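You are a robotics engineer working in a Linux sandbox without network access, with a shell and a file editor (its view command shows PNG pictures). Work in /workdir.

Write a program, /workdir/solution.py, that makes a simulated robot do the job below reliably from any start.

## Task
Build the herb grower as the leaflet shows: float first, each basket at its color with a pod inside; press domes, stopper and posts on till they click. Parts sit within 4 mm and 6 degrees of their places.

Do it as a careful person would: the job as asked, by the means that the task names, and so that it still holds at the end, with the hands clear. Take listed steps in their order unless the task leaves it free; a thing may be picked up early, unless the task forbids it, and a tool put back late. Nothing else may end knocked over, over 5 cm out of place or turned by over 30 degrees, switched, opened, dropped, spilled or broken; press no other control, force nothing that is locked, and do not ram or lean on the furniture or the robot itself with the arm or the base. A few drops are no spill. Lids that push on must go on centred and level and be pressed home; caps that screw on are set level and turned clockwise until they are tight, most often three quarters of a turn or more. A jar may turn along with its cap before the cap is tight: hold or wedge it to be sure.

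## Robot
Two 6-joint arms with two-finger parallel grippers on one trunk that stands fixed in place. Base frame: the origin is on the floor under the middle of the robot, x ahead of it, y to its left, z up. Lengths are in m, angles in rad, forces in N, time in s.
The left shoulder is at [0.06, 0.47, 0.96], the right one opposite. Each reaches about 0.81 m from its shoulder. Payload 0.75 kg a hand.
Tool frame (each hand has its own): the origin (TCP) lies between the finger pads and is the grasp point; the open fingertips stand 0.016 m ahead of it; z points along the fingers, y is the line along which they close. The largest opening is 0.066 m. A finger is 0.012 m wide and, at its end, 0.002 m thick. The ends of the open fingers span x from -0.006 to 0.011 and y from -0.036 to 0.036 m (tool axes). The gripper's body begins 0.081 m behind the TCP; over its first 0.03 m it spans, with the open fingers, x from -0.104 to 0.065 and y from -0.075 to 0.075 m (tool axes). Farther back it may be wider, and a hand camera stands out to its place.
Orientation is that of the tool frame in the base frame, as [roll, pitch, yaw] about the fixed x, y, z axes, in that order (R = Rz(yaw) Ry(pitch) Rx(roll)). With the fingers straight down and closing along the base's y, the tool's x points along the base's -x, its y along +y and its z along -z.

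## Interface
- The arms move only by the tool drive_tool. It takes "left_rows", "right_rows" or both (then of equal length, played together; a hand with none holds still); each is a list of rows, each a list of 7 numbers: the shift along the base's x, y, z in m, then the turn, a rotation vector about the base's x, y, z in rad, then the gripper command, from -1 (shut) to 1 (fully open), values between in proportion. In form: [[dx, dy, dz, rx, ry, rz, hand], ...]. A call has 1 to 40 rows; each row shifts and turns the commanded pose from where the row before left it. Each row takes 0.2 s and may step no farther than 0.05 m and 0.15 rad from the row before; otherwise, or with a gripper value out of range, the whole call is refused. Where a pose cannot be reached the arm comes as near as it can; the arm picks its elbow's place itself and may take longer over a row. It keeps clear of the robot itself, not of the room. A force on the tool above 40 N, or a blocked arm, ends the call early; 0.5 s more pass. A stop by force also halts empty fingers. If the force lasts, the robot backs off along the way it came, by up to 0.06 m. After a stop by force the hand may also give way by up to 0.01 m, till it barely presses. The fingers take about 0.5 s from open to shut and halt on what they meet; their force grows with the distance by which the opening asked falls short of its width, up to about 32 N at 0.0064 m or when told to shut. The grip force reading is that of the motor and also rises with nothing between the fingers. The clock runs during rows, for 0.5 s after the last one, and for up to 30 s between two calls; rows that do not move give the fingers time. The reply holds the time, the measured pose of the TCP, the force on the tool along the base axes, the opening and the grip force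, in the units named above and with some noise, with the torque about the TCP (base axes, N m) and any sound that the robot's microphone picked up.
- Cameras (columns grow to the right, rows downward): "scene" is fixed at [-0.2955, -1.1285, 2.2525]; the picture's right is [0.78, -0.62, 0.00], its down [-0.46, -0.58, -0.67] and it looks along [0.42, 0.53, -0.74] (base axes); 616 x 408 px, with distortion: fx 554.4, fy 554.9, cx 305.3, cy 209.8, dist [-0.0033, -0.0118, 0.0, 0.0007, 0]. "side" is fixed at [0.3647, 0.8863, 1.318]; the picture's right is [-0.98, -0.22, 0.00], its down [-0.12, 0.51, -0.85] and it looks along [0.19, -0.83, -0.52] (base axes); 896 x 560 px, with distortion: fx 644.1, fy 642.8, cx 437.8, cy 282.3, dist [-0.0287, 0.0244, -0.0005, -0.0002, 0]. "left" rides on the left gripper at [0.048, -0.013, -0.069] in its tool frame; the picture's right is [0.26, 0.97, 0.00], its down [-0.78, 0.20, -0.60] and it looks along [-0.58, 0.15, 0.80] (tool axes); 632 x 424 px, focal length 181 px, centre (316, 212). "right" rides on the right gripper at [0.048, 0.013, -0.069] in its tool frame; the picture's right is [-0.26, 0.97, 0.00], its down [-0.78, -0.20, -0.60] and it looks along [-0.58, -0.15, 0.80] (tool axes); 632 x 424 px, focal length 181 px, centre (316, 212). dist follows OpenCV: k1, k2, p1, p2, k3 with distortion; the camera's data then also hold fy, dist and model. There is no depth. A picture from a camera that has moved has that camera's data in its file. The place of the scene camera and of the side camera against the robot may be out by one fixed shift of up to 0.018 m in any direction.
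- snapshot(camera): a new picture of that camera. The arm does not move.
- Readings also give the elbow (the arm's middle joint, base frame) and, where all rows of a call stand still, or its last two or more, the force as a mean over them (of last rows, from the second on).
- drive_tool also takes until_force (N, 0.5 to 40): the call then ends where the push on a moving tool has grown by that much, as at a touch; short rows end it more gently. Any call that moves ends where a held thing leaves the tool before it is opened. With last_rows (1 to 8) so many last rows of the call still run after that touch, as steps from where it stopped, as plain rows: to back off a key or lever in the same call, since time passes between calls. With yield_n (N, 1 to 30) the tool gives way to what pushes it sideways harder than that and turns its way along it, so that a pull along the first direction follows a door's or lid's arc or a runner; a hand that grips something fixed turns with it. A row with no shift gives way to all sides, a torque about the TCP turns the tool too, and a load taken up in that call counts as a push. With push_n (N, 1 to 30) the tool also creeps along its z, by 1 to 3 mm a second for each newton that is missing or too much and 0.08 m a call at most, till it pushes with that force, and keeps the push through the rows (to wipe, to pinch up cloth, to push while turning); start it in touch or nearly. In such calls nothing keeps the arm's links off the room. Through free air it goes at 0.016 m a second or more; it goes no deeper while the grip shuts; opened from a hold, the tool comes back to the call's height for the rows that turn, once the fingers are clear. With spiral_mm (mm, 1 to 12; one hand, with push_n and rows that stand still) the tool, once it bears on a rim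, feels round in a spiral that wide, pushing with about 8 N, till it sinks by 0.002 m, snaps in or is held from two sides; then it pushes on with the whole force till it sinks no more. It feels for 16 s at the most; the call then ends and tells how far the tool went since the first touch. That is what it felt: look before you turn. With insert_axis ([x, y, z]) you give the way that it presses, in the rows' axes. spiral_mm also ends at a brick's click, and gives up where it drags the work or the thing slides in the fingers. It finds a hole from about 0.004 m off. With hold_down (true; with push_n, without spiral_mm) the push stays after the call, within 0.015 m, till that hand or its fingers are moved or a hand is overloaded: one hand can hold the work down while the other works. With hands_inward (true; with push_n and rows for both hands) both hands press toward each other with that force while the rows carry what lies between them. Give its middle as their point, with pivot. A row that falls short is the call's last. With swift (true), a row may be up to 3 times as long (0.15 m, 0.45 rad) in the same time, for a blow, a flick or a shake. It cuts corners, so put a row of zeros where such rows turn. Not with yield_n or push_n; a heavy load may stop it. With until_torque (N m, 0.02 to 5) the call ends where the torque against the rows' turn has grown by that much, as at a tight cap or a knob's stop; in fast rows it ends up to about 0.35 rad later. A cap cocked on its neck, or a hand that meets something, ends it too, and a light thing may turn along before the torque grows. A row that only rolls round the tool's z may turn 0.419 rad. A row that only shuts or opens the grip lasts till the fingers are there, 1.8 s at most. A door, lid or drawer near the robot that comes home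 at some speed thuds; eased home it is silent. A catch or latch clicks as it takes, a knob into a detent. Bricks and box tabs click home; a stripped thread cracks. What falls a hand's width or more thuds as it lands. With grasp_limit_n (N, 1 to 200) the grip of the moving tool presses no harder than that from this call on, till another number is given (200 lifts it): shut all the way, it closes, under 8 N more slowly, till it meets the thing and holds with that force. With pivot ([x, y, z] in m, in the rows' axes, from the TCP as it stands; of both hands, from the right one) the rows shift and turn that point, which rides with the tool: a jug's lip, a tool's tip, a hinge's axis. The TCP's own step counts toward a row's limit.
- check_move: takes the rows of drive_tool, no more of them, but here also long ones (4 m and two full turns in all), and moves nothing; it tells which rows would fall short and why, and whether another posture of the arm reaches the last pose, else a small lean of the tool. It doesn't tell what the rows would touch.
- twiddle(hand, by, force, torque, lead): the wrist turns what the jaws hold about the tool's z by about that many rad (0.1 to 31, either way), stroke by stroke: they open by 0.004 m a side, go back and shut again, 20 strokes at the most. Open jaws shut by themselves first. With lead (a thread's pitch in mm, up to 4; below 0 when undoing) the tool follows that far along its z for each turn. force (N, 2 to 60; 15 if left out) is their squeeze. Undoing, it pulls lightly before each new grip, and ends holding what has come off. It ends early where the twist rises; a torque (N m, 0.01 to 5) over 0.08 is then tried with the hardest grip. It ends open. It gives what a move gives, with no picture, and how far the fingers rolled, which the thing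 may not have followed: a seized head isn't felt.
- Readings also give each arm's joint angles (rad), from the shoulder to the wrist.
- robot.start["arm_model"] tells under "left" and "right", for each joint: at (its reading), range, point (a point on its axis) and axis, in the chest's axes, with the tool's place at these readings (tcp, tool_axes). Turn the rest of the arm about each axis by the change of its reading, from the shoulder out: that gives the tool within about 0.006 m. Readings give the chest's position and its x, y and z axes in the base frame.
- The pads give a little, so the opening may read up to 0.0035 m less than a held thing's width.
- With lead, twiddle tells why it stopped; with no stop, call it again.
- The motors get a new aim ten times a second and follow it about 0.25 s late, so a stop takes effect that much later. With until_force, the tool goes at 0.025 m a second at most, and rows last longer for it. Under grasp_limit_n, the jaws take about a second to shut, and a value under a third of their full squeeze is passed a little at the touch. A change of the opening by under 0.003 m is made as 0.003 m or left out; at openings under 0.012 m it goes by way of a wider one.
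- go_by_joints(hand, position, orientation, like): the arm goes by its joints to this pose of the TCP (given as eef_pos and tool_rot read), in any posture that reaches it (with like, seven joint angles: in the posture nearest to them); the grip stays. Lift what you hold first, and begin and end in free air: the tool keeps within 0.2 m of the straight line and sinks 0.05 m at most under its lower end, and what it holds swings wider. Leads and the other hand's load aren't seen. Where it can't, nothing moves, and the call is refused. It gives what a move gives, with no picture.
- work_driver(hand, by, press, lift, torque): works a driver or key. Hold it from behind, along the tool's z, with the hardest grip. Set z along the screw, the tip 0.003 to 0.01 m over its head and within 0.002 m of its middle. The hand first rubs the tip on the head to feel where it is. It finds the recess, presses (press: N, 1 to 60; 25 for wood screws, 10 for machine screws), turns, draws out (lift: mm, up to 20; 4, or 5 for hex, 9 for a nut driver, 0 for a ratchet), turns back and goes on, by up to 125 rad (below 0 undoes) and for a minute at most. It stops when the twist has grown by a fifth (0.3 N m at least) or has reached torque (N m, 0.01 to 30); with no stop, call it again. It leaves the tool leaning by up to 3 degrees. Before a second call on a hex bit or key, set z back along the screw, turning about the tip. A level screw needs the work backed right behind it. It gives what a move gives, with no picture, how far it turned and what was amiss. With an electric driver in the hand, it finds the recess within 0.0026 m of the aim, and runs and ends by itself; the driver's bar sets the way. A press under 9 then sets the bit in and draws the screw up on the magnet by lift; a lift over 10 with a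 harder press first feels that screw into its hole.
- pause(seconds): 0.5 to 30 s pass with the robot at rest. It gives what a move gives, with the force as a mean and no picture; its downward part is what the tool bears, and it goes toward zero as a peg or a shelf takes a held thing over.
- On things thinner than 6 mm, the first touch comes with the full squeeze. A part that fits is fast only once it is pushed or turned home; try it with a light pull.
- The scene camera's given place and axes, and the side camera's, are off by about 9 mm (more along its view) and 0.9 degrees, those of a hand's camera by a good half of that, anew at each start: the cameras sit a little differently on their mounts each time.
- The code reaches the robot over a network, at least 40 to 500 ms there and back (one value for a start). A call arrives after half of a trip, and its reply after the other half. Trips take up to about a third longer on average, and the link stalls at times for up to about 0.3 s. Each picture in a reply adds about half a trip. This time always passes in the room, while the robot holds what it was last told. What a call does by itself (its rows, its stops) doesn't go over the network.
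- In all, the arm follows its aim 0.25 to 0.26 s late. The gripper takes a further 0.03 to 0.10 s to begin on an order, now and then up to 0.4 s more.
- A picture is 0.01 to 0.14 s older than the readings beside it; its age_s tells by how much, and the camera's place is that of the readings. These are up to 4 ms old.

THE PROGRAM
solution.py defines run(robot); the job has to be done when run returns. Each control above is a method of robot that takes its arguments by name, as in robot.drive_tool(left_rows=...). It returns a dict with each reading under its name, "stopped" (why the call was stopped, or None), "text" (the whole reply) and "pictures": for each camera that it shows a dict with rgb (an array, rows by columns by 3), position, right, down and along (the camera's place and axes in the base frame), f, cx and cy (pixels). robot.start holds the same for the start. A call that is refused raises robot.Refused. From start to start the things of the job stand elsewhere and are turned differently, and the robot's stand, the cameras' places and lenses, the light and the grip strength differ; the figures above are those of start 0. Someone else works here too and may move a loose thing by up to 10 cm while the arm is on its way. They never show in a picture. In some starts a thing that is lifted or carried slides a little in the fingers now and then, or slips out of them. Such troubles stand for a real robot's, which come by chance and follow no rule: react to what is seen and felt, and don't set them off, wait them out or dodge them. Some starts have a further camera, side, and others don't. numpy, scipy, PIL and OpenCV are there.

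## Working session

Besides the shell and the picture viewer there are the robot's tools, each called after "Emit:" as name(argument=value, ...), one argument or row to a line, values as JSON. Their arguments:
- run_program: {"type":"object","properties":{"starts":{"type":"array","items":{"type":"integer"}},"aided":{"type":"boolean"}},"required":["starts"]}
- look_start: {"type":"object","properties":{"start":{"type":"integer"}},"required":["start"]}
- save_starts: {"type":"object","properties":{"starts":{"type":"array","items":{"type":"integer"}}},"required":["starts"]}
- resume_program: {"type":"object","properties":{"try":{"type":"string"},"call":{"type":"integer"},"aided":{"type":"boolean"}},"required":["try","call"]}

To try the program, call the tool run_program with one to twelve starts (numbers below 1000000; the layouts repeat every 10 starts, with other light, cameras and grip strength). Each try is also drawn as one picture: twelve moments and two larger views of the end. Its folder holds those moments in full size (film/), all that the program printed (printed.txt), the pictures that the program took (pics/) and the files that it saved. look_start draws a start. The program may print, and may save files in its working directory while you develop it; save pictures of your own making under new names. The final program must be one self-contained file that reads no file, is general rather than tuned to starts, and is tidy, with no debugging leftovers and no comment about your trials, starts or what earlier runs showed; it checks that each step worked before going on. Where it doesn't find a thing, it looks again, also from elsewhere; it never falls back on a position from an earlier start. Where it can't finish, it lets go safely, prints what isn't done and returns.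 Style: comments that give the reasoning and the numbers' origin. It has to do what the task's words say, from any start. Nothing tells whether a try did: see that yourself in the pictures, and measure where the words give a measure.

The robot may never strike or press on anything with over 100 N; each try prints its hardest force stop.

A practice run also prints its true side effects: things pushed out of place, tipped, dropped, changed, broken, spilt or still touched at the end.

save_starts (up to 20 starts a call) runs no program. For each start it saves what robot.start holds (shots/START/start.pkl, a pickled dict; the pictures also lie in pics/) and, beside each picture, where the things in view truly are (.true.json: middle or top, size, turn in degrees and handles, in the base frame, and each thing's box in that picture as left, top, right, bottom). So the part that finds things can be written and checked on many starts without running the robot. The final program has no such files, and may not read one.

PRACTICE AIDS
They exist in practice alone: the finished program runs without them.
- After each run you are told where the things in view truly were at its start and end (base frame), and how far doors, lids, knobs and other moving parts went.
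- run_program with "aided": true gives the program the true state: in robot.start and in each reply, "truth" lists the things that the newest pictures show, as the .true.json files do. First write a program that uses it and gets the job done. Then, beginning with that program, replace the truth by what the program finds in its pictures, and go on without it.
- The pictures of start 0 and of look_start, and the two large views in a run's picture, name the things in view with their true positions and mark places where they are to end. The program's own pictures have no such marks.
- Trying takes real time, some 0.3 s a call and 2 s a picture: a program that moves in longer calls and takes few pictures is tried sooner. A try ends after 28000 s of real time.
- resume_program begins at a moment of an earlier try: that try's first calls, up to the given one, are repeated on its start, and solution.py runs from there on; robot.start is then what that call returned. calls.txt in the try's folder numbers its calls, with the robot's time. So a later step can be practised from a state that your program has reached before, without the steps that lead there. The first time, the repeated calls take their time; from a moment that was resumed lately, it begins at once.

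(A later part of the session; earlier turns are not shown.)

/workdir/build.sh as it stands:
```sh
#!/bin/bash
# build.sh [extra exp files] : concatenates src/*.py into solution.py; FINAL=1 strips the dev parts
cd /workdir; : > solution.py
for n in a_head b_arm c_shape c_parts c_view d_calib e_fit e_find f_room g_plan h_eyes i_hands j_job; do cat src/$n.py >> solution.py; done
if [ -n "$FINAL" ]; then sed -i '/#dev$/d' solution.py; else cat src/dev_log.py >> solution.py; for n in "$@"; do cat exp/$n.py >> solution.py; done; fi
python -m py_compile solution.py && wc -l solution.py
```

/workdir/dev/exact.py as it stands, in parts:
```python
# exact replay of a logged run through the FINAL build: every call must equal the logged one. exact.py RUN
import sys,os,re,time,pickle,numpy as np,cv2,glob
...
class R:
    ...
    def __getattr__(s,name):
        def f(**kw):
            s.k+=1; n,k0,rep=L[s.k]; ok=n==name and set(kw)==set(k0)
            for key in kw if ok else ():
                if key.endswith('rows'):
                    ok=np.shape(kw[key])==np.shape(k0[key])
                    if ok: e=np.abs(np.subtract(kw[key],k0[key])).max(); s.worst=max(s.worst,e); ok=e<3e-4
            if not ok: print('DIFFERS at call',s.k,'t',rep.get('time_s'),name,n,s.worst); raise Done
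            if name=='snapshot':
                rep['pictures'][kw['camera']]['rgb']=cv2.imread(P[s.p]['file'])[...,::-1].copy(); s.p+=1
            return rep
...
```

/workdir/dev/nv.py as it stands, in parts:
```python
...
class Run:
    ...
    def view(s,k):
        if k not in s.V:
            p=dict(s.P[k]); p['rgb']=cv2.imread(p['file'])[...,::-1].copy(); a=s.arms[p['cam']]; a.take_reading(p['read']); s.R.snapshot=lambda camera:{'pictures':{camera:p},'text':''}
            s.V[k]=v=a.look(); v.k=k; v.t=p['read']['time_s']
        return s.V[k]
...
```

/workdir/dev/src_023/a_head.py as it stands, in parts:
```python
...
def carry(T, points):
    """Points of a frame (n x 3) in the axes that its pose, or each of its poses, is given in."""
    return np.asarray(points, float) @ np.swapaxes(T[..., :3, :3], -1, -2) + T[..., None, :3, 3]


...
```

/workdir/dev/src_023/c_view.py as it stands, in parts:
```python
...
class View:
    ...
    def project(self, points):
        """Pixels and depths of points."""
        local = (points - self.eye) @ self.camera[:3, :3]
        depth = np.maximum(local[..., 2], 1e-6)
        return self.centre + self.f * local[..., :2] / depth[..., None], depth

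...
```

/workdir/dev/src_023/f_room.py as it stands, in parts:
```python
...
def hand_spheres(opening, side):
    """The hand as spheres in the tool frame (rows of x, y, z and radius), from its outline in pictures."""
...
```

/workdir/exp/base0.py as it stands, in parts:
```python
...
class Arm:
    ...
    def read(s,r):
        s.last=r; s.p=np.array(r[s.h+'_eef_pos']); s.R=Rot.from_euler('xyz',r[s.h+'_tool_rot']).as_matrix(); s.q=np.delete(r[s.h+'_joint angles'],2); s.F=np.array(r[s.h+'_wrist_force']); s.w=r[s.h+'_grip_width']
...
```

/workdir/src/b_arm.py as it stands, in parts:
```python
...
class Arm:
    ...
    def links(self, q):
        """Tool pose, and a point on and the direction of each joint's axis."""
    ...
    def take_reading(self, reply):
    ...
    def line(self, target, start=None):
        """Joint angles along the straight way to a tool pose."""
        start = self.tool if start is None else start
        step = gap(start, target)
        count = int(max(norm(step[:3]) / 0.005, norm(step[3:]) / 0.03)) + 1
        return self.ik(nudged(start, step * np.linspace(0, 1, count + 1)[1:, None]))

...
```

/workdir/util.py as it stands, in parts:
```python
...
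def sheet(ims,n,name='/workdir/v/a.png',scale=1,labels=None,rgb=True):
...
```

View /workdir/runs/024_start433/film.png

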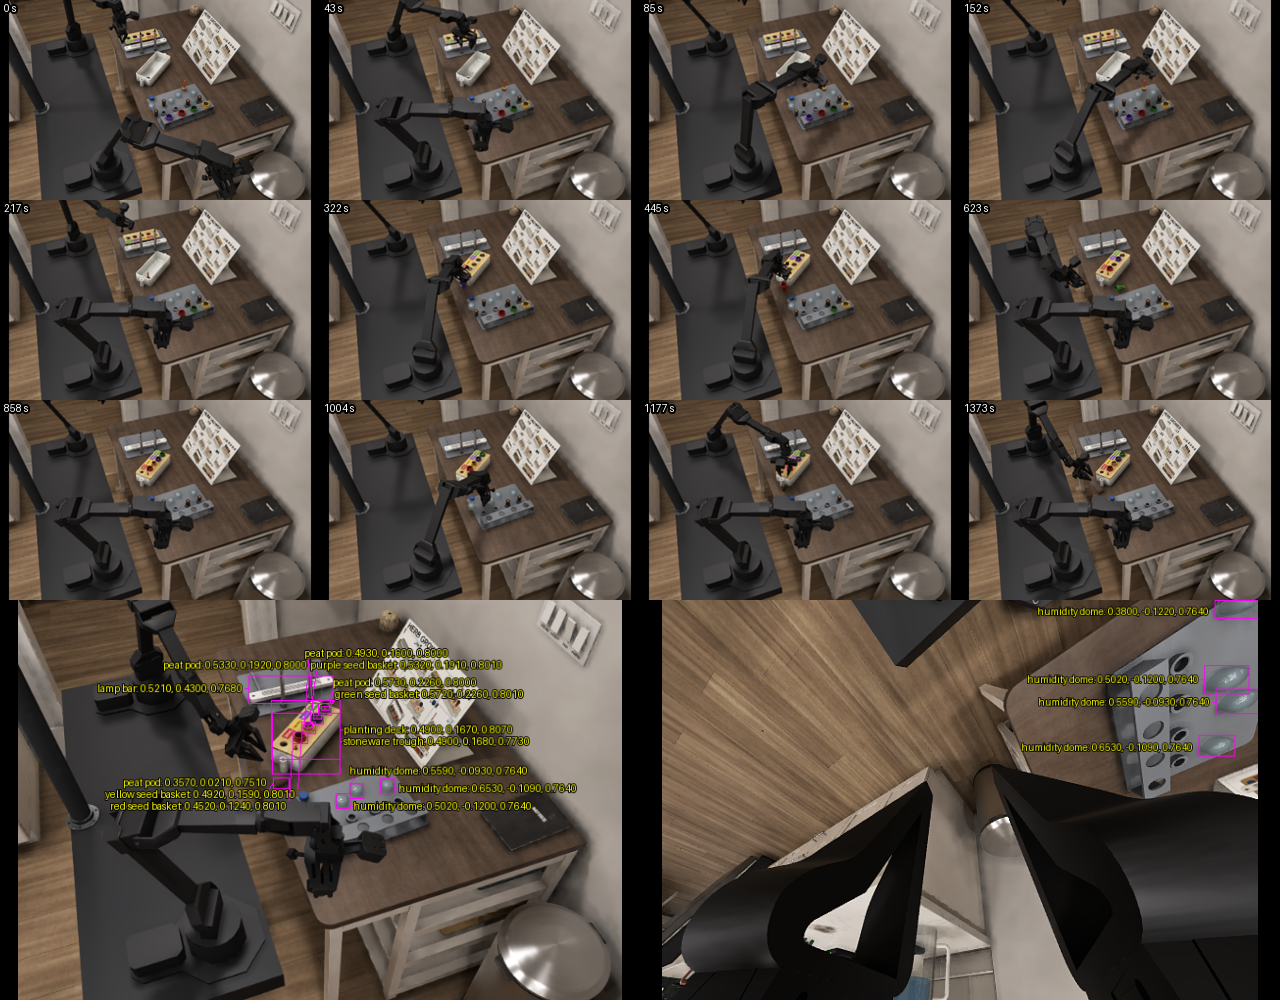

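```bash
cd /workdir && cp -r src dev/src_024 && FINAL=1 ./build.sh && cp solution.py /tmp/final.py && ./build.sh && cat > /tmp/ex2.py <<'EOF'
import faulthandler,resource,atexit,sys
faulthandler.dump_traceback_later(330,exit=True)
atexit.register(lambda:print('max rss MB',resource.getrusage(resource.RUSAGE_SELF).ru_maxrss//1024))
sys.argv=['exact.py','024_start433']
exec(open('/workdir/dev/exact.py').read().replace("s.k+=1; n,k0,rep=L[s.k]","s.k+=1; s.k>585 and print(s.k,name,round(time.time()-t),resource.getrusage(resource.RUSAGE_SELF).ru_maxrss//1024,flush=True); n,k0,rep=L[s.k]"))
EOF
timeout 400 python /tmp/ex2.py 2>&1 | tail -32 | cut -c1-150
```

```text
2600 solution.py
2675 solution.py
586 drive_tool 127 696
587 snapshot 127 696
588 drive_tool 127 696
589 drive_tool 127 696
590 drive_tool 127 696
591 drive_tool 127 696
592 drive_tool 127 696
593 drive_tool 127 696
594 drive_tool 127 696
595 drive_tool 127 696
596 snapshot 127 696
597 drive_tool 127 696
598 snapshot 127 696
599 drive_tool 129 790
Stopped because list index out of range. Not done: pod in the red basket, dome on the green basket, dome on the purple basket, dome on the yellow bask
600 drive_tool 129 790
Traceback (most recent call last):
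  File "/tmp/ex2.py", line 5, in <module>
    exec(open('/workdir/dev/exact.py').read().replace("s.k+=1; n,k0,rep=L[s.k]","s.k+=1; s.k>585 and print(s.k,name,round(time.time()-t),resource.getr
    ~~~~^^^^^^^^^^^^^^^^^^^^^^^^^^^^^^^^^^^^^^^^^^^^^^^^^^^^^^^^^^^^^^^^^^^^^^^^^^^^^^^^^^^^^^^^^^^^^^^^^^^^^^^^^^^^^^^^^^^^^^^^^^^^^^^^^^^^^^^^^^^^^^
  File "<string>", line 25, in <module>
  File "final", line 2600, in run
  File "final", line 2589, in clear_away
  File "final", line 1673, in park
  File "final", line 1362, in travel
  File "final", line 326, in follow
  File "final", line 290, in send
  File "<string>", line 14, in f
IndexError: list index out of range
max rss MB 790
```

```bash
cd /workdir/dev && cat > plat.py <<'EOF'
from nv import *
import json
# the platform's outline from the scene camera, and the hand at the moments of contact
for run,h,ts in(('024_start433','left',(1330,1362)),):
    r=Run(run); arm=r.arms[h]
    for nm,kw,rep in r.L:
        t=rep.get('time_s') or 0
        if nm=='drive_tool' and ts[0]<t<ts[1]:
            arm.take_reading(rep); S=hand_spheres(arm.opening,arm.side); P=carry(arm.tool,S[:,:3]); low=P[:,2]-S[:,3]<.845
            k=np.argmin(np.where(low,P[:,0]-S[:,3],9))
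            print(round(t),'leant' in rep['text'],(P[k]*1000).round(),(S[k]*1000).round(),'wrist',(arm.links(arm.q)[1][3]*1000).round())
r=Run('024_start433'); ims=[]
for z in (.833,):
    X,Y=np.meshgrid(np.arange(.40,0,-.001),np.arange(.7,-.7,-.001),indexing='ij'); G=np.stack([X,Y,0*X+z],-1).reshape(-1,3); L=[]
    for k in range(len(r.P)):
        v=r.view(k); uv,d=v.project(G)[:2]; uv=uv.astype(np.float32).reshape(*X.shape,2)
        im=cv2.remap(v.rgb,uv[...,0],uv[...,1],cv2.INTER_LINEAR).astype(np.float16)
        ok=(cv2.remap(v.clear,uv[...,0],uv[...,1],0)>0)&(np.reshape(d,X.shape)>0.05)
        im[~ok]=np.nan
        if ok[100:200].mean()>.1 and v.eye[2]>.93: L.append(im)
    im=np.nan_to_num(np.nanmedian(np.float32(L[:40]),0)).astype(np.uint8).copy(); print(len(L))
    for x in (.2,.25,.3): cv2.line(im,(0,round((.4-x)*1000)),(60,round((.4-x)*1000)),(0,255,0)); cv2.line(im,(680,round((.4-x)*1000)),(720,round((.4-x)*1000)),(0,255,0))
    ims.append(im)
sheet(ims,1,name='/workdir/v/a.png')
EOF
timeout 500 python plat.py 2>&1 | grep -v -i warn | tail -20 | cut -c1-150
```

```text
1331 False [235. -25. 826.] [  35.  -13. -100.   20.] wrist [173. -31. 913.]
1332 False [236. -22. 824.] [  35.  -13. -100.   20.] wrist [174. -29. 910.]
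1333 False [236. -23. 825.] [  35.  -13. -100.   20.] wrist [174. -30. 911.]
1335 False [223. -19. 863.] [ -15.    0. -150.   32.] wrist [175. -31. 879.]
1336 False [224. -19. 863.] [ -15.    0. -150.   32.] wrist [176. -31. 878.]
1337 True [224. -19. 862.] [ -15.    0. -150.   32.] wrist [176. -31. 878.]
1339 True [224. -19. 862.] [ -15.    0. -150.   32.] wrist [176. -31. 878.]
1341 True [235. -19. 836.] [  35.  -13. -100.   20.] wrist [174. -29. 922.]
1344 False [378.  13. 846.] [  6. -20.  12.   2.] wrist [ 385.   31. 1058.]
1348 False [290.  44. 849.] [ 10. -22.  -3.   4.] wrist [187. 129. 995.]
1353 False [235. -22. 845.] [  35.  -13. -100.   20.] wrist [166. -11. 925.]
1355 False [234. -19. 828.] [  35.  -13. -100.   20.] wrist [166.  -8. 910.]
1357 True [220.   1. 867.] [ -15.    0. -150.   32.] wrist [172.  -9. 882.]
1358 True [220.   1. 867.] [ -15.    0. -150.   32.] wrist [172.  -9. 882.]
1360 True [220.   1. 867.] [ -15.    0. -150.   32.] wrist [172.  -9. 882.]
1361 True [222.   1. 868.] [ -15.    0. -150.   32.] wrist [173.  -9. 883.]
46
```

```bash
free -m; cat /sys/fs/cgroup/memory.max /sys/fs/cgroup/memory.peak /sys/fs/cgroup/memory.events 2>/dev/null; dmesg 2>/dev/null | tail -8 | cut -c1-200; df -h /workdir /tmp | cat; du -sh /workdir/runs; ls -la --time-style=full-iso /workdir/runs/024_start433 /workdir/runs/024_start432 | cut -c24-100; cat /workdir/src/dev_log.py | cut -c1-200
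```

```text
               total        used        free      shared  buff/cache   available
Mem:            3984         418        3348          13         495        3566
Swap:              0           0           0
Filesystem      Size  Used Avail Use% Mounted on
/dev/vda        252G   18G   64G  22% /
/dev/vda        252G   18G   64G  22% /
16G	/workdir/runs
432:

ent    4096 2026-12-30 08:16:55.365433567 +0000 .
ent   12288 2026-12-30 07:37:13.821333118 +0000 ..
ent   16693 1970-01-01 00:00:00.000000000 +0000 calls.txt
ent    4096 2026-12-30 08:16:53.665433496 +0000 film
ent 1606245 1970-01-01 00:00:00.000000000 +0000 film.png
ent 3070371 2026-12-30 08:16:17.197431957 +0000 log.pkl
ent  790584 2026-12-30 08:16:11.773431729 +0000 notes.pkl
ent   34760 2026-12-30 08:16:11.773431729 +0000 out.txt
ent   16384 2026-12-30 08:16:11.582373448 +0000 pics
ent       0 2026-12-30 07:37:10.080596597 +0000 printed.txt
ent  152746 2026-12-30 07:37:09.746987588 +0000 solution.py

433:

ent    4096 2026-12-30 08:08:12.469411512 +0000 .
ent   12288 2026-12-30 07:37:13.821333118 +0000 ..
ent   13459 1970-01-01 00:00:00.000000000 +0000 calls.txt
ent    4096 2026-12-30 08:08:12.337411507 +0000 film
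ent 1560128 1970-01-01 00:00:00.000000000 +0000 film.png
ent 2509977 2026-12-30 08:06:44.533407803 +0000 log.pkl
ent  651812 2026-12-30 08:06:45.429407841 +0000 notes.pkl
ent   28127 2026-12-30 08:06:45.497407844 +0000 out.txt
ent   12288 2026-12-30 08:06:44.501770651 +0000 pics
ent       0 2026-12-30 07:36:47.364587529 +0000 printed.txt
ent  152746 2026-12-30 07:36:47.063348324 +0000 solution.py


import pickle as _pickle, time as _time
np.set_printoptions(precision=1,suppress=True,linewidth=220)
_D={}
def say(*a):
    if 'out' not in _D: _D['out']=open('out.txt','w')
    print(f"{_D.get('t',0):.0f}",*[round(float(x),2) if isinstance(x,(float,np.floating)) else x for x in a],file=_D['out'],flush=True)
def note(tag,view,things,room):
    if 'notes' not in _D: _D['notes']=open('notes.pkl','wb')
    say(f'  [{_D["pics"]}]',tag)
    _pickle.dump(dict(tag=tag,pic=_D['pics'],t=_D['t'],errors=view.arm.errors,paints=view.arm.paints,read=view.read,things=[(t.name,t.pose) for t in things],room=[(t.name,t.pose) for t in room.things]
class Log:
    def __init__(s,robot):
        s.r=robot; s.start=robot.start; s.Refused=robot.Refused; s.f=open('log.pkl','wb'); s.n=0; s.put('start',{},robot.start); _D['pics']=-1
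    def put(s,name,kw,r):
        r=dict(r); r['pictures']={c:{k:v for k,v in p.items() if k!='rgb'} for c,p in r.get('pictures',{}).items()}; r['wall']=_time.time(); r['cpu']=_time.process_time()
        _pickle.dump((name,kw,r),s.f); s.f.flush(); _D['t']=r.get('time_s',_D.get('t',0))
        if name=='snapshot': _D['pics']+=1
        extra=[l for l in r.get('text','').split('\n') if name not in('start','snapshot') and l and not l.startswith(('time_s','left_','right_','chest','left joints allow','right joints allow','stops 
        if extra: say('   !',s.n,' | '.join(extra)[:300])
    def __getattr__(s,name):
        def f(**kw):
            r=getattr(s.r,name)(**kw); s.n+=1; s.put(name,kw,r); return r
        return f
```

View /workdir/v/a.png

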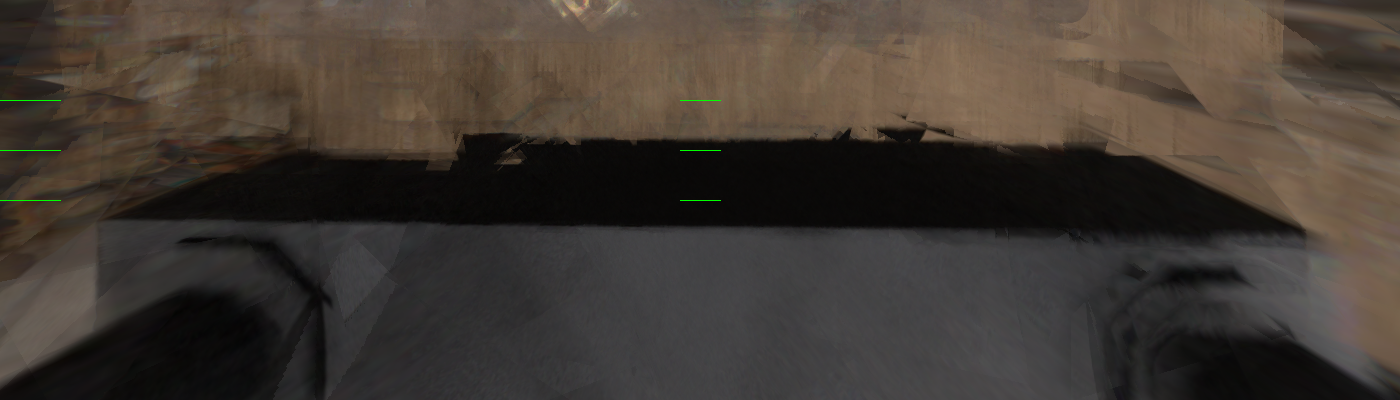

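```bash
cd /workdir && for d in runs/024_start*; do echo "$d $(stat -c %y $d/solution.py | cut -c12-19) $(stat -c %y $d/out.txt | cut -c12-19)"; done; cat src/c_view.py
```

```text
runs/024_start430 07:36:52 08:24:05
runs/024_start431 07:36:52 08:25:11
runs/024_start432 07:37:09 08:16:11
runs/024_start433 07:36:47 08:06:45
runs/024_start434 07:37:13 08:24:42
runs/024_start435 07:36:31 08:28:15
runs/024_start436 07:36:51 08:24:20
runs/024_start437 07:37:07 08:27:31
runs/024_start438 07:37:13 08:21:53
runs/024_start439 07:36:32 08:24:53
runs/024_start441 07:36:33 08:20:47
runs/024_start442 07:36:32 08:19:20


# ---------------------------------------------------------------- pictures

# A finger's blade and its root, as fitted to their outline in the hand camera's pictures: corners
# in tool x, y beyond the pad, and tool z.
FINGER = [np.array(corners) * MM for corners in (
    [(x, y, 16.8) for x in (-1.7, 9) for y in (-1, 2.7)] + [(-22, 3.5, -42), (23, 2, -32), (19, 24.5, -35)],
    [(-20, 4, -42), (-16, 11, -91), (39, 3, -66), (19, -1, -36),
     (24, 12, -43), (22.5, 34, -40), (36, 12, -68), (-14, 47, -72)])]

# Colours as measured in pictures, against the camera's white: the logarithms of red/green, of
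# blue/green and of the brightness, then how far each varies with the shading.
PAINTS = {"white": (0.0, -0.01, -0.15, 0.035, 0.035, 0.2), "grey": (-0.015, 0.045, -0.72, 0.03, 0.03, 0.3),
          "clear": (-0.09, 0.04, -0.5, 0.03, 0.03, 0.2), "table": (0.155, -0.135, -1.0, 0.045, 0.045, 0.25),
          "peat": (0.28, -0.22, -1.4, 0.05, 0.05, 0.35), "bamboo": (0.14, -0.34, -0.31, 0.05, 0.07, 0.15),
          "cork": (0.27, -0.38, -0.7, 0.06, 0.07, 0.3), "orange": (0.68, -0.65, -1.06, 0.15, 0.15, 0.3),
          "green": (-0.48, -0.62, -1.4, 0.18, 0.25, 0.6), "purple": (0.3, 0.65, -1.25, 0.13, 0.22, 0.6),
          "yellow": (0.22, -0.9, -0.9, 0.11, 0.25, 0.55), "red": (1.0, -0.03, -1.45, 0.33, 0.12, 0.6),
          "blue": (-0.42, 0.45, -1.15, 0.12, 0.12, 0.55), "other": (0.0, 0.0, -1.5, 0.6, 0.6, 1.2)}
LIT_TRAY = (-0.025, 0.048, -0.58)           # the open part of a tray, likewise


def hue_of(rgb):
    shade = np.log(np.asarray(rgb, np.float32) + 8)
    return shade @ np.float32([[1, 0, 1 / 3], [-1, -1, 1 / 3], [0, 1, 1 / 3]])


class View:
    """A hand camera's picture, with the joint readings that it was taken at."""

    def __init__(self, arm, picture, read):
        self.arm, self.read, self.opening = arm, read, arm.opening
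        self.rgb = np.ascontiguousarray(picture["rgb"][..., :3])
        self.f, self.centre = picture["f"], np.array([picture["cx"], picture["cy"]]) - 0.5
        self.labels = self.labelled = None
        self.update()

    def tone(self):
        """On a log scale a step counts the same in light and shade. Colour counts double, as the
        clear domes differ from the tray in little else."""
        shade = np.log(self.rgb.astype(np.float32) + 30)
        return 2 * shade - shade.mean(-1, keepdims=True)

    def update(self):
        self.tool = self.arm.fk(self.read + self.arm.errors[:6])
        self.camera = self.arm.camera_at(self.read, self.arm.errors)
        self.eye = self.camera[:3, 3]
        self.clear = np.zeros(self.rgb.shape[:2], np.uint8)
        self.clear[2:-2, 2:-2] = 1
        for piece, side in itertools.product(FINGER, (1, -1)):
            corners = (piece + [0, self.opening / 2, 0]) * [1, side, 1]
            pixels = np.clip(self.project(carry(self.tool, corners))[0], -2e4, 2e4)
            cv2.fillConvexPoly(self.clear, cv2.convexHull(np.int32(pixels)), 0)

    def from_tool(self):
        """The same picture in the tool's frame, where a held post keeps its place. Its top stands in
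        front of the fingers, so they mask nothing."""
        view = copy.copy(self)
        view.tool, view.camera = pose(), inverse(self.tool) @ self.camera
        view.eye, view.clear = view.camera[:3, 3], np.pad(np.ones_like(self.clear[2:-2, 2:-2]), 2)
        return view

    def shows(self, paints):
        """Whether each pixel's likeliest paint is one of these."""
        if self.labelled is not self.arm.paints:
            hue = hue_of(cv2.GaussianBlur(self.rgb, (3, 3), 0))
            costs = [cv2.transform(np.square(hue - paint[:3]), 0.5 / np.square([paint[3:]])) + np.log(paint[3:]).sum()
                     for paint in self.arm.paints]
            self.labels, self.labelled = np.argmin(costs, 0).astype(np.uint8), self.arm.paints
            self.labels[(self.rgb.min(-1) > 215) & (self.rgb.max(-1) > 250)] = list(PAINTS).index("white")
        return np.isin(list(PAINTS), paints)[self.labels]

    def project(self, points):
        """Pixels and depths of points."""
        local = (points - self.eye) @ self.camera[:3, :3]
        depth = np.maximum(local[..., 2], 1e-6)
        return self.centre + self.f * local[..., :2] / depth[..., None], depth

    def rays(self, pixels):
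        flat = (np.asarray(pixels, float) - self.centre) / self.f
        return unit(np.concatenate([flat, np.ones_like(flat[..., :1])], -1) @ self.camera[:3, :3].T)

    def at(self, image, pixels):
        """An image's nearest values at pixels; those outside it take the border's."""
        column = np.clip(pixels[..., 0] + 0.5, 0, image.shape[1] - 1).astype(int)
        return image[np.clip(pixels[..., 1] + 0.5, 0, image.shape[0] - 1).astype(int), column]

    def unhidden(self, points, things):
        """Which points no thing stands in front of."""
        steps = np.r_[np.arange(1, 30, 2), np.arange(30, 340, 4)] * MM
        toward, seen = unit(self.eye - points), np.ones(len(points), bool)
        for thing in things:
            # Most things are nowhere near the sight lines, and of the others only the box needs walking through.
            near = np.flatnonzero(seen & (norm(np.cross(thing.middle - points, toward)) < thing.shape.radius))
            if len(near):
                start, along = carry(inverse(thing.pose), points[near]), toward[near] @ thing.pose[:3, :3] + 1e-12
                ends = np.sort((thing.shape.box[:, None] - start) / along, 0)
                enter, leave = np.maximum(ends[0].max(1), 0), np.minimum(ends[1].min(1), norm(self.eye - points[near]))
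                far = enter[:, None] + steps[steps < (leave - enter).max()]
                ray, k = np.nonzero(far < leave[:, None])
                seen[near[ray[thing.shape.distance(start[ray] + far[ray, k, None] * along[ray]) < -0.3 * MM]]] = False
        return seen

    def edges(self, thing, others):
        """The thing's edges that this picture can show: their points, and the normals of the planes
        through them and the eye."""
        rows = thing.shape.edges(place(inverse(thing.pose), self.eye))
        points = carry(thing.pose, rows[:, :3])
        planes = np.cross(rows[:, 3:] @ thing.pose[:3, :3].T, unit(points - self.eye))
        pixels, depth = self.project(points)
        keep = (self.at(self.clear, pixels) > 0) & (depth > 0.03) & (norm(planes) > 0.2)
        screens = [other for other in others if other is not thing] + [thing] * (not thing.shape.clear)
        keep[keep] = self.unhidden(points[keep], screens)
        return points[keep], unit(planes[keep])

    def steps_near(self, points, planes, reach):
        """Looks across each edge for a step in the picture, about reach pixels to either side.
        Returns how far off it is (pixels), how sure it is (0 to 1), and pixels per metre there."""
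        pixels, depth = self.project(points)
        across = (planes @ self.camera[:3, :3])[:, :2]
        scale, across = self.f / depth / norm(across), unit(across)
        offsets = np.arange(-int(4 * reach + 4), int(4 * reach + 5)) / 2
        line = pixels[:, None] + offsets[:, None] * across[:, None]
        beside = (across[:, ::-1] * [1, -1])[:, None]
        tone = sum(cv2.remap(self.tone, np.float32(line + k * beside), None, cv2.INTER_LINEAR) for k in (-1, 0, 1)) / 3
        step = norm(tone[:, 3:] - tone[:, :-3]) * (self.at(self.clear, line[:, 3:]) & self.at(self.clear, line[:, :-3]))
        before, here, after, offsets = step[:, :-2], step[:, 1:-1], step[:, 2:], offsets[2:-3] + 0.25
        # Grain makes steps of about 0.03; from 0.1 on a step is surely an edge.
        sure = ((here > before) & (here >= after) & (before > 0) & (after > 0)) * here ** 2 / (here ** 2 + 0.07 ** 2)
        best = (sure * here ** 0.3 * np.exp(-0.5 * (offsets / reach) ** 2)).argmax(1)
        before, here, after, sure = (a[np.arange(len(best)), best] for a in (before, here, after, sure))
        peak = 0.25 * (after - before) / np.maximum(2 * here - before - after, 1e-6)       # of a parabola through them
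        return offsets[best] + peak * (sure > 0), sure, scale
```

```bash
cd /workdir && ls && wc -l src/* && cat build.sh && cat src/f_room.py
```

```text
__pycache__
build.sh
dev
exp
kinfit.py
pics
runs
servofit.py
sfm.py
shots
solution.py
src
start0
tab.py
track.py
util.py
v
   119 src/a_head.py
   253 src/b_arm.py
    52 src/c_parts.py
   228 src/c_shape.py
   135 src/c_view.py
   160 src/d_calib.py
    25 src/dev_log.py
   267 src/e_find.py
    53 src/e_fit.py
   128 src/f_room.py
   241 src/g_plan.py
   303 src/h_eyes.py
   429 src/i_hands.py
   282 src/j_job.py
  2675 total
#!/bin/bash
# build.sh [extra exp files] : concatenates src/*.py into solution.py; FINAL=1 strips the dev parts
cd /workdir; : > solution.py
for n in a_head b_arm c_shape c_parts c_view d_calib e_fit e_find f_room g_plan h_eyes i_hands j_job; do cat src/$n.py >> solution.py; done
if [ -n "$FINAL" ]; then sed -i '/#dev$/d' solution.py; else cat src/dev_log.py >> solution.py; for n in "$@"; do cat exp/$n.py >> solution.py; done; fi
python -m py_compile solution.py && wc -l solution.py


# ---------------------------------------------------------------- moving among things

TABLE = 0.74                # the worktop's nominal height; it is measured again after the survey
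HEADINGS = np.arange(-180, 180, 15) * DEG


def hand_spheres(opening, side):
    """The hand as spheres in the tool frame (rows of x, y, z and radius), from its outline in pictures."""
    rows = []
    for z in (15, 12, 8, 3, -3, -10, -19, -30, -44, -61):
        radius = np.interp(z, (-72, -40, 16), (12, 9.5, 1))
        back, front = np.interp(z, (-40, 16), (-23, -1.5)), np.interp(z, (-40, 16), (28, 6.5))
        rows += [(x, y * (opening / MM / 2 + radius), z, radius)
                 for x in np.linspace(back + radius, front - radius, 3) for y in (1, -1)]
        if -50 < z < 5:                     # the finger's back is narrower, and stands off by 0.43 mm for each mm
            rows += [(x, y * (opening / MM / 2 + 9 - 0.43 * z - radius), z, radius)
                     for x in (0.7 * back + radius, 0.7 * front - radius) for y in (1, -1)]
    rows += [(x, y * (opening / MM / 2 + 24), z, 13) for x in (-4, 12) for y in (1, -1) for z in (-49, -66)]
    rows += [(x, y, -85, 14) for x in (-10, 13) for y in range(-63, 64, 21)]            # the fingers' rail
    rows += [(52, -13 * side, -80, 18), (35, -13 * side, -100, 20)]                     # camera
    rows += [(x, y, -115, 24) for x in (-102, -80, -50) for y in (-8, 8)]               # bracket
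    rows += [(-15, 0, z, 32) for z in (-120, -150, -180, -205)]                         # motor and wrist
    return np.array(rows) * MM


class Room:
    """What stands on the table, and the ways round it."""

    def __init__(self):
        self.table = TABLE
        self.things = []
        self.work = []          # the trough and what is mounted on it
        self.stands = []        # the seats that can hold a post upright

    def move_work(self, before, after):
        for thing in self.work:
            thing.pose = after @ inverse(before) @ thing.pose

    def distance(self, points, without=(), table=True):
        """Distances from points to the nearest thing, good up to 5 cm."""
        flat = points.reshape(-1, 3)
        distance = flat[:, 2] - self.table if table else np.ones(len(flat))
        for thing in self.things:
            if thing not in without:
                near = norm(flat - thing.middle) < thing.shape.radius + 0.05
                if near.any():
                    distance[near] = np.minimum(distance[near], thing.distance(flat[near], 0.05))
        return distance.reshape(points.shape[:-1])

    def clearance(self, arm, q, opening, without=(), loaded=False, table=True):
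        """The least distance of the arm, and if loaded of what it holds, from all else."""
        T, joints, _ = arm.links(q)
        spheres = hand_spheres(opening, arm.side)
        if loaded and arm.held:
            spheres = np.vstack([spheres, np.c_[carry(arm.hold, arm.held.shape.skin), 0 * arm.held.shape.skin[:, 0]]])
        share = np.linspace(0, 1, 6)[:, None]
        forearm = joints[..., 2:3, :] * share + joints[..., 3:4, :] * (1 - share)
        points = np.concatenate([carry(T, spheres[:, :3]), forearm], -2)
        return (self.distance(points, [*without, arm.held], table) - np.r_[spheres[:, 3], [0.035] * 6]).min(-1)

    def way(self, arm, goal, opening):
        """Paths from where the arm is to joint angles: the shortest that keeps 15 mm from everything.
        Where it must, the hand rises, and draws in toward the shoulder to be able to."""
        def raised(q, height, inward):
            T = arm.fk(q)
            home = unit((arm.shoulder - T[:3, 3]) * [1, 1, 0])
            drawn_in = home * (inward + np.arange(0, 0.2, 0.01))[:, None]
            options = arm.ik(shifted(T, max(0, height - T[2, 3]) * UP + drawn_in))
            return options[np.argmax(arm.slack(options) > 0)]

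        ends = self.clearance(arm, np.array([arm.q, goal]), opening, loaded=True)
        best, best_score = None, -np.inf
        for inward, height in itertools.product((0, 0.06, 0.14), self.table + np.arange(0, 0.38, 0.04)):
            up, down = raised(arm.q, height, inward), raised(goal, height, inward)
            paths = [arm.line(arm.fk(up)), arm.swing(down, up), arm.line(arm.fk(goal), arm.fk(down))]
            q = np.vstack(paths)
            if arm.slack(q).min() < min(0, arm.slack(arm.q)) - 0.03 or np.abs(np.diff(q, axis=0)).max() > 0.2:
                continue
            # Near its ends a way need not be freer than they are.
            tcp = arm.fk(q)[:, :3, 3]
            wanted = np.minimum(15 * MM, (ends - 1.5 * MM + 0.2 * norm(tcp[:, None] - tcp[[0, -1]])).min(1))
            spare = min(0, (self.clearance(arm, q, opening, loaded=True) - wanted).min())
            score = 100 * spare - norm(np.diff(tcp, axis=0)).sum()
            if score > best_score:
                best, best_score, best_spare = [path for path in paths if len(path) > 1] or paths[-1:], score, spare
            if spare == 0:
                break
        if best is None or best_spare < -6 * MM:
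            raise Trouble(f"there is no free way for the {arm.name} arm")
        return best

    def travel(self, arm, target):
        # Empty fingers take the opening last asked for as they set out.
        paths = self.way(arm, arm.ik(target), arm.opening if arm.held else (arm.grip + 1) / 2 * FULL_OPENING)
        stop = arm.follow(*paths, pace=0.03 if arm.held else 0.045)
        if stop:
            raise Trouble(f"the {arm.name} arm was stopped on its way ({stop})")

    def lookouts(self, arm, point, distance):
        """Tool poses that show a point in the clear top of the picture from about a distance."""
        heading, tilt, far = combinations(HEADINGS, np.arange(-15, 50, 15) * DEG, distance * np.array([1, 1.3]))
        R = tool_axes(heading, tilt)
        sight = R @ arm.stated_mount[:3, :3] @ unit(np.array([0, -0.62, 1]))
        T = pose(point - far[:, None] * sight - R @ arm.stated_mount[:3, 3], R)
        keep = arm.slack(arm.ik(T)) > 0.03
        keep[keep] = self.clearance(arm, arm.ik(T[keep]), arm.opening, loaded=True) > 0.025
        return T[keep], sight[keep], far[keep]

    def in_sight(self, arm, T, thing):
        """The points of a thing's edges that a picture from a tool pose would show."""
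        others = [other.at(T @ arm.hold) if other is arm.held else other for other in self.things]
        return arm.imagine(T).edges(thing, others)[0]

    def look_at(self, arm, thing, distance, earlier=()):
        """A picture that shows much of a thing, from a side that the earlier pictures did not show."""
        T, sight, far = self.lookouts(arm, thing.middle, distance)
        if not len(T):
            raise Trouble(f"the {arm.name} hand cannot look at the {thing.name}")
        score = -0.12 * np.abs(arm.ik(T) - arm.q).max(-1) - 3 * far - 0.3 * norm(sight[:, :2])
        if earlier:
            score += np.min([norm(sight - unit(thing.middle - view.eye)) + 0.15 * norm(T[:, :3, 0] - view.tool[:3, 0])
                             for view in earlier], axis=0)
        best = np.argsort(-score)[:30 if thing.shape.round else 90]
        shown = np.array([len(self.in_sight(arm, T[k], thing)) for k in best])
        self.travel(arm, T[best[np.argmax(score[best] + (1 if thing.shape.round else 3) * shown / (shown.max() + 1))]])
        return arm.look()
```

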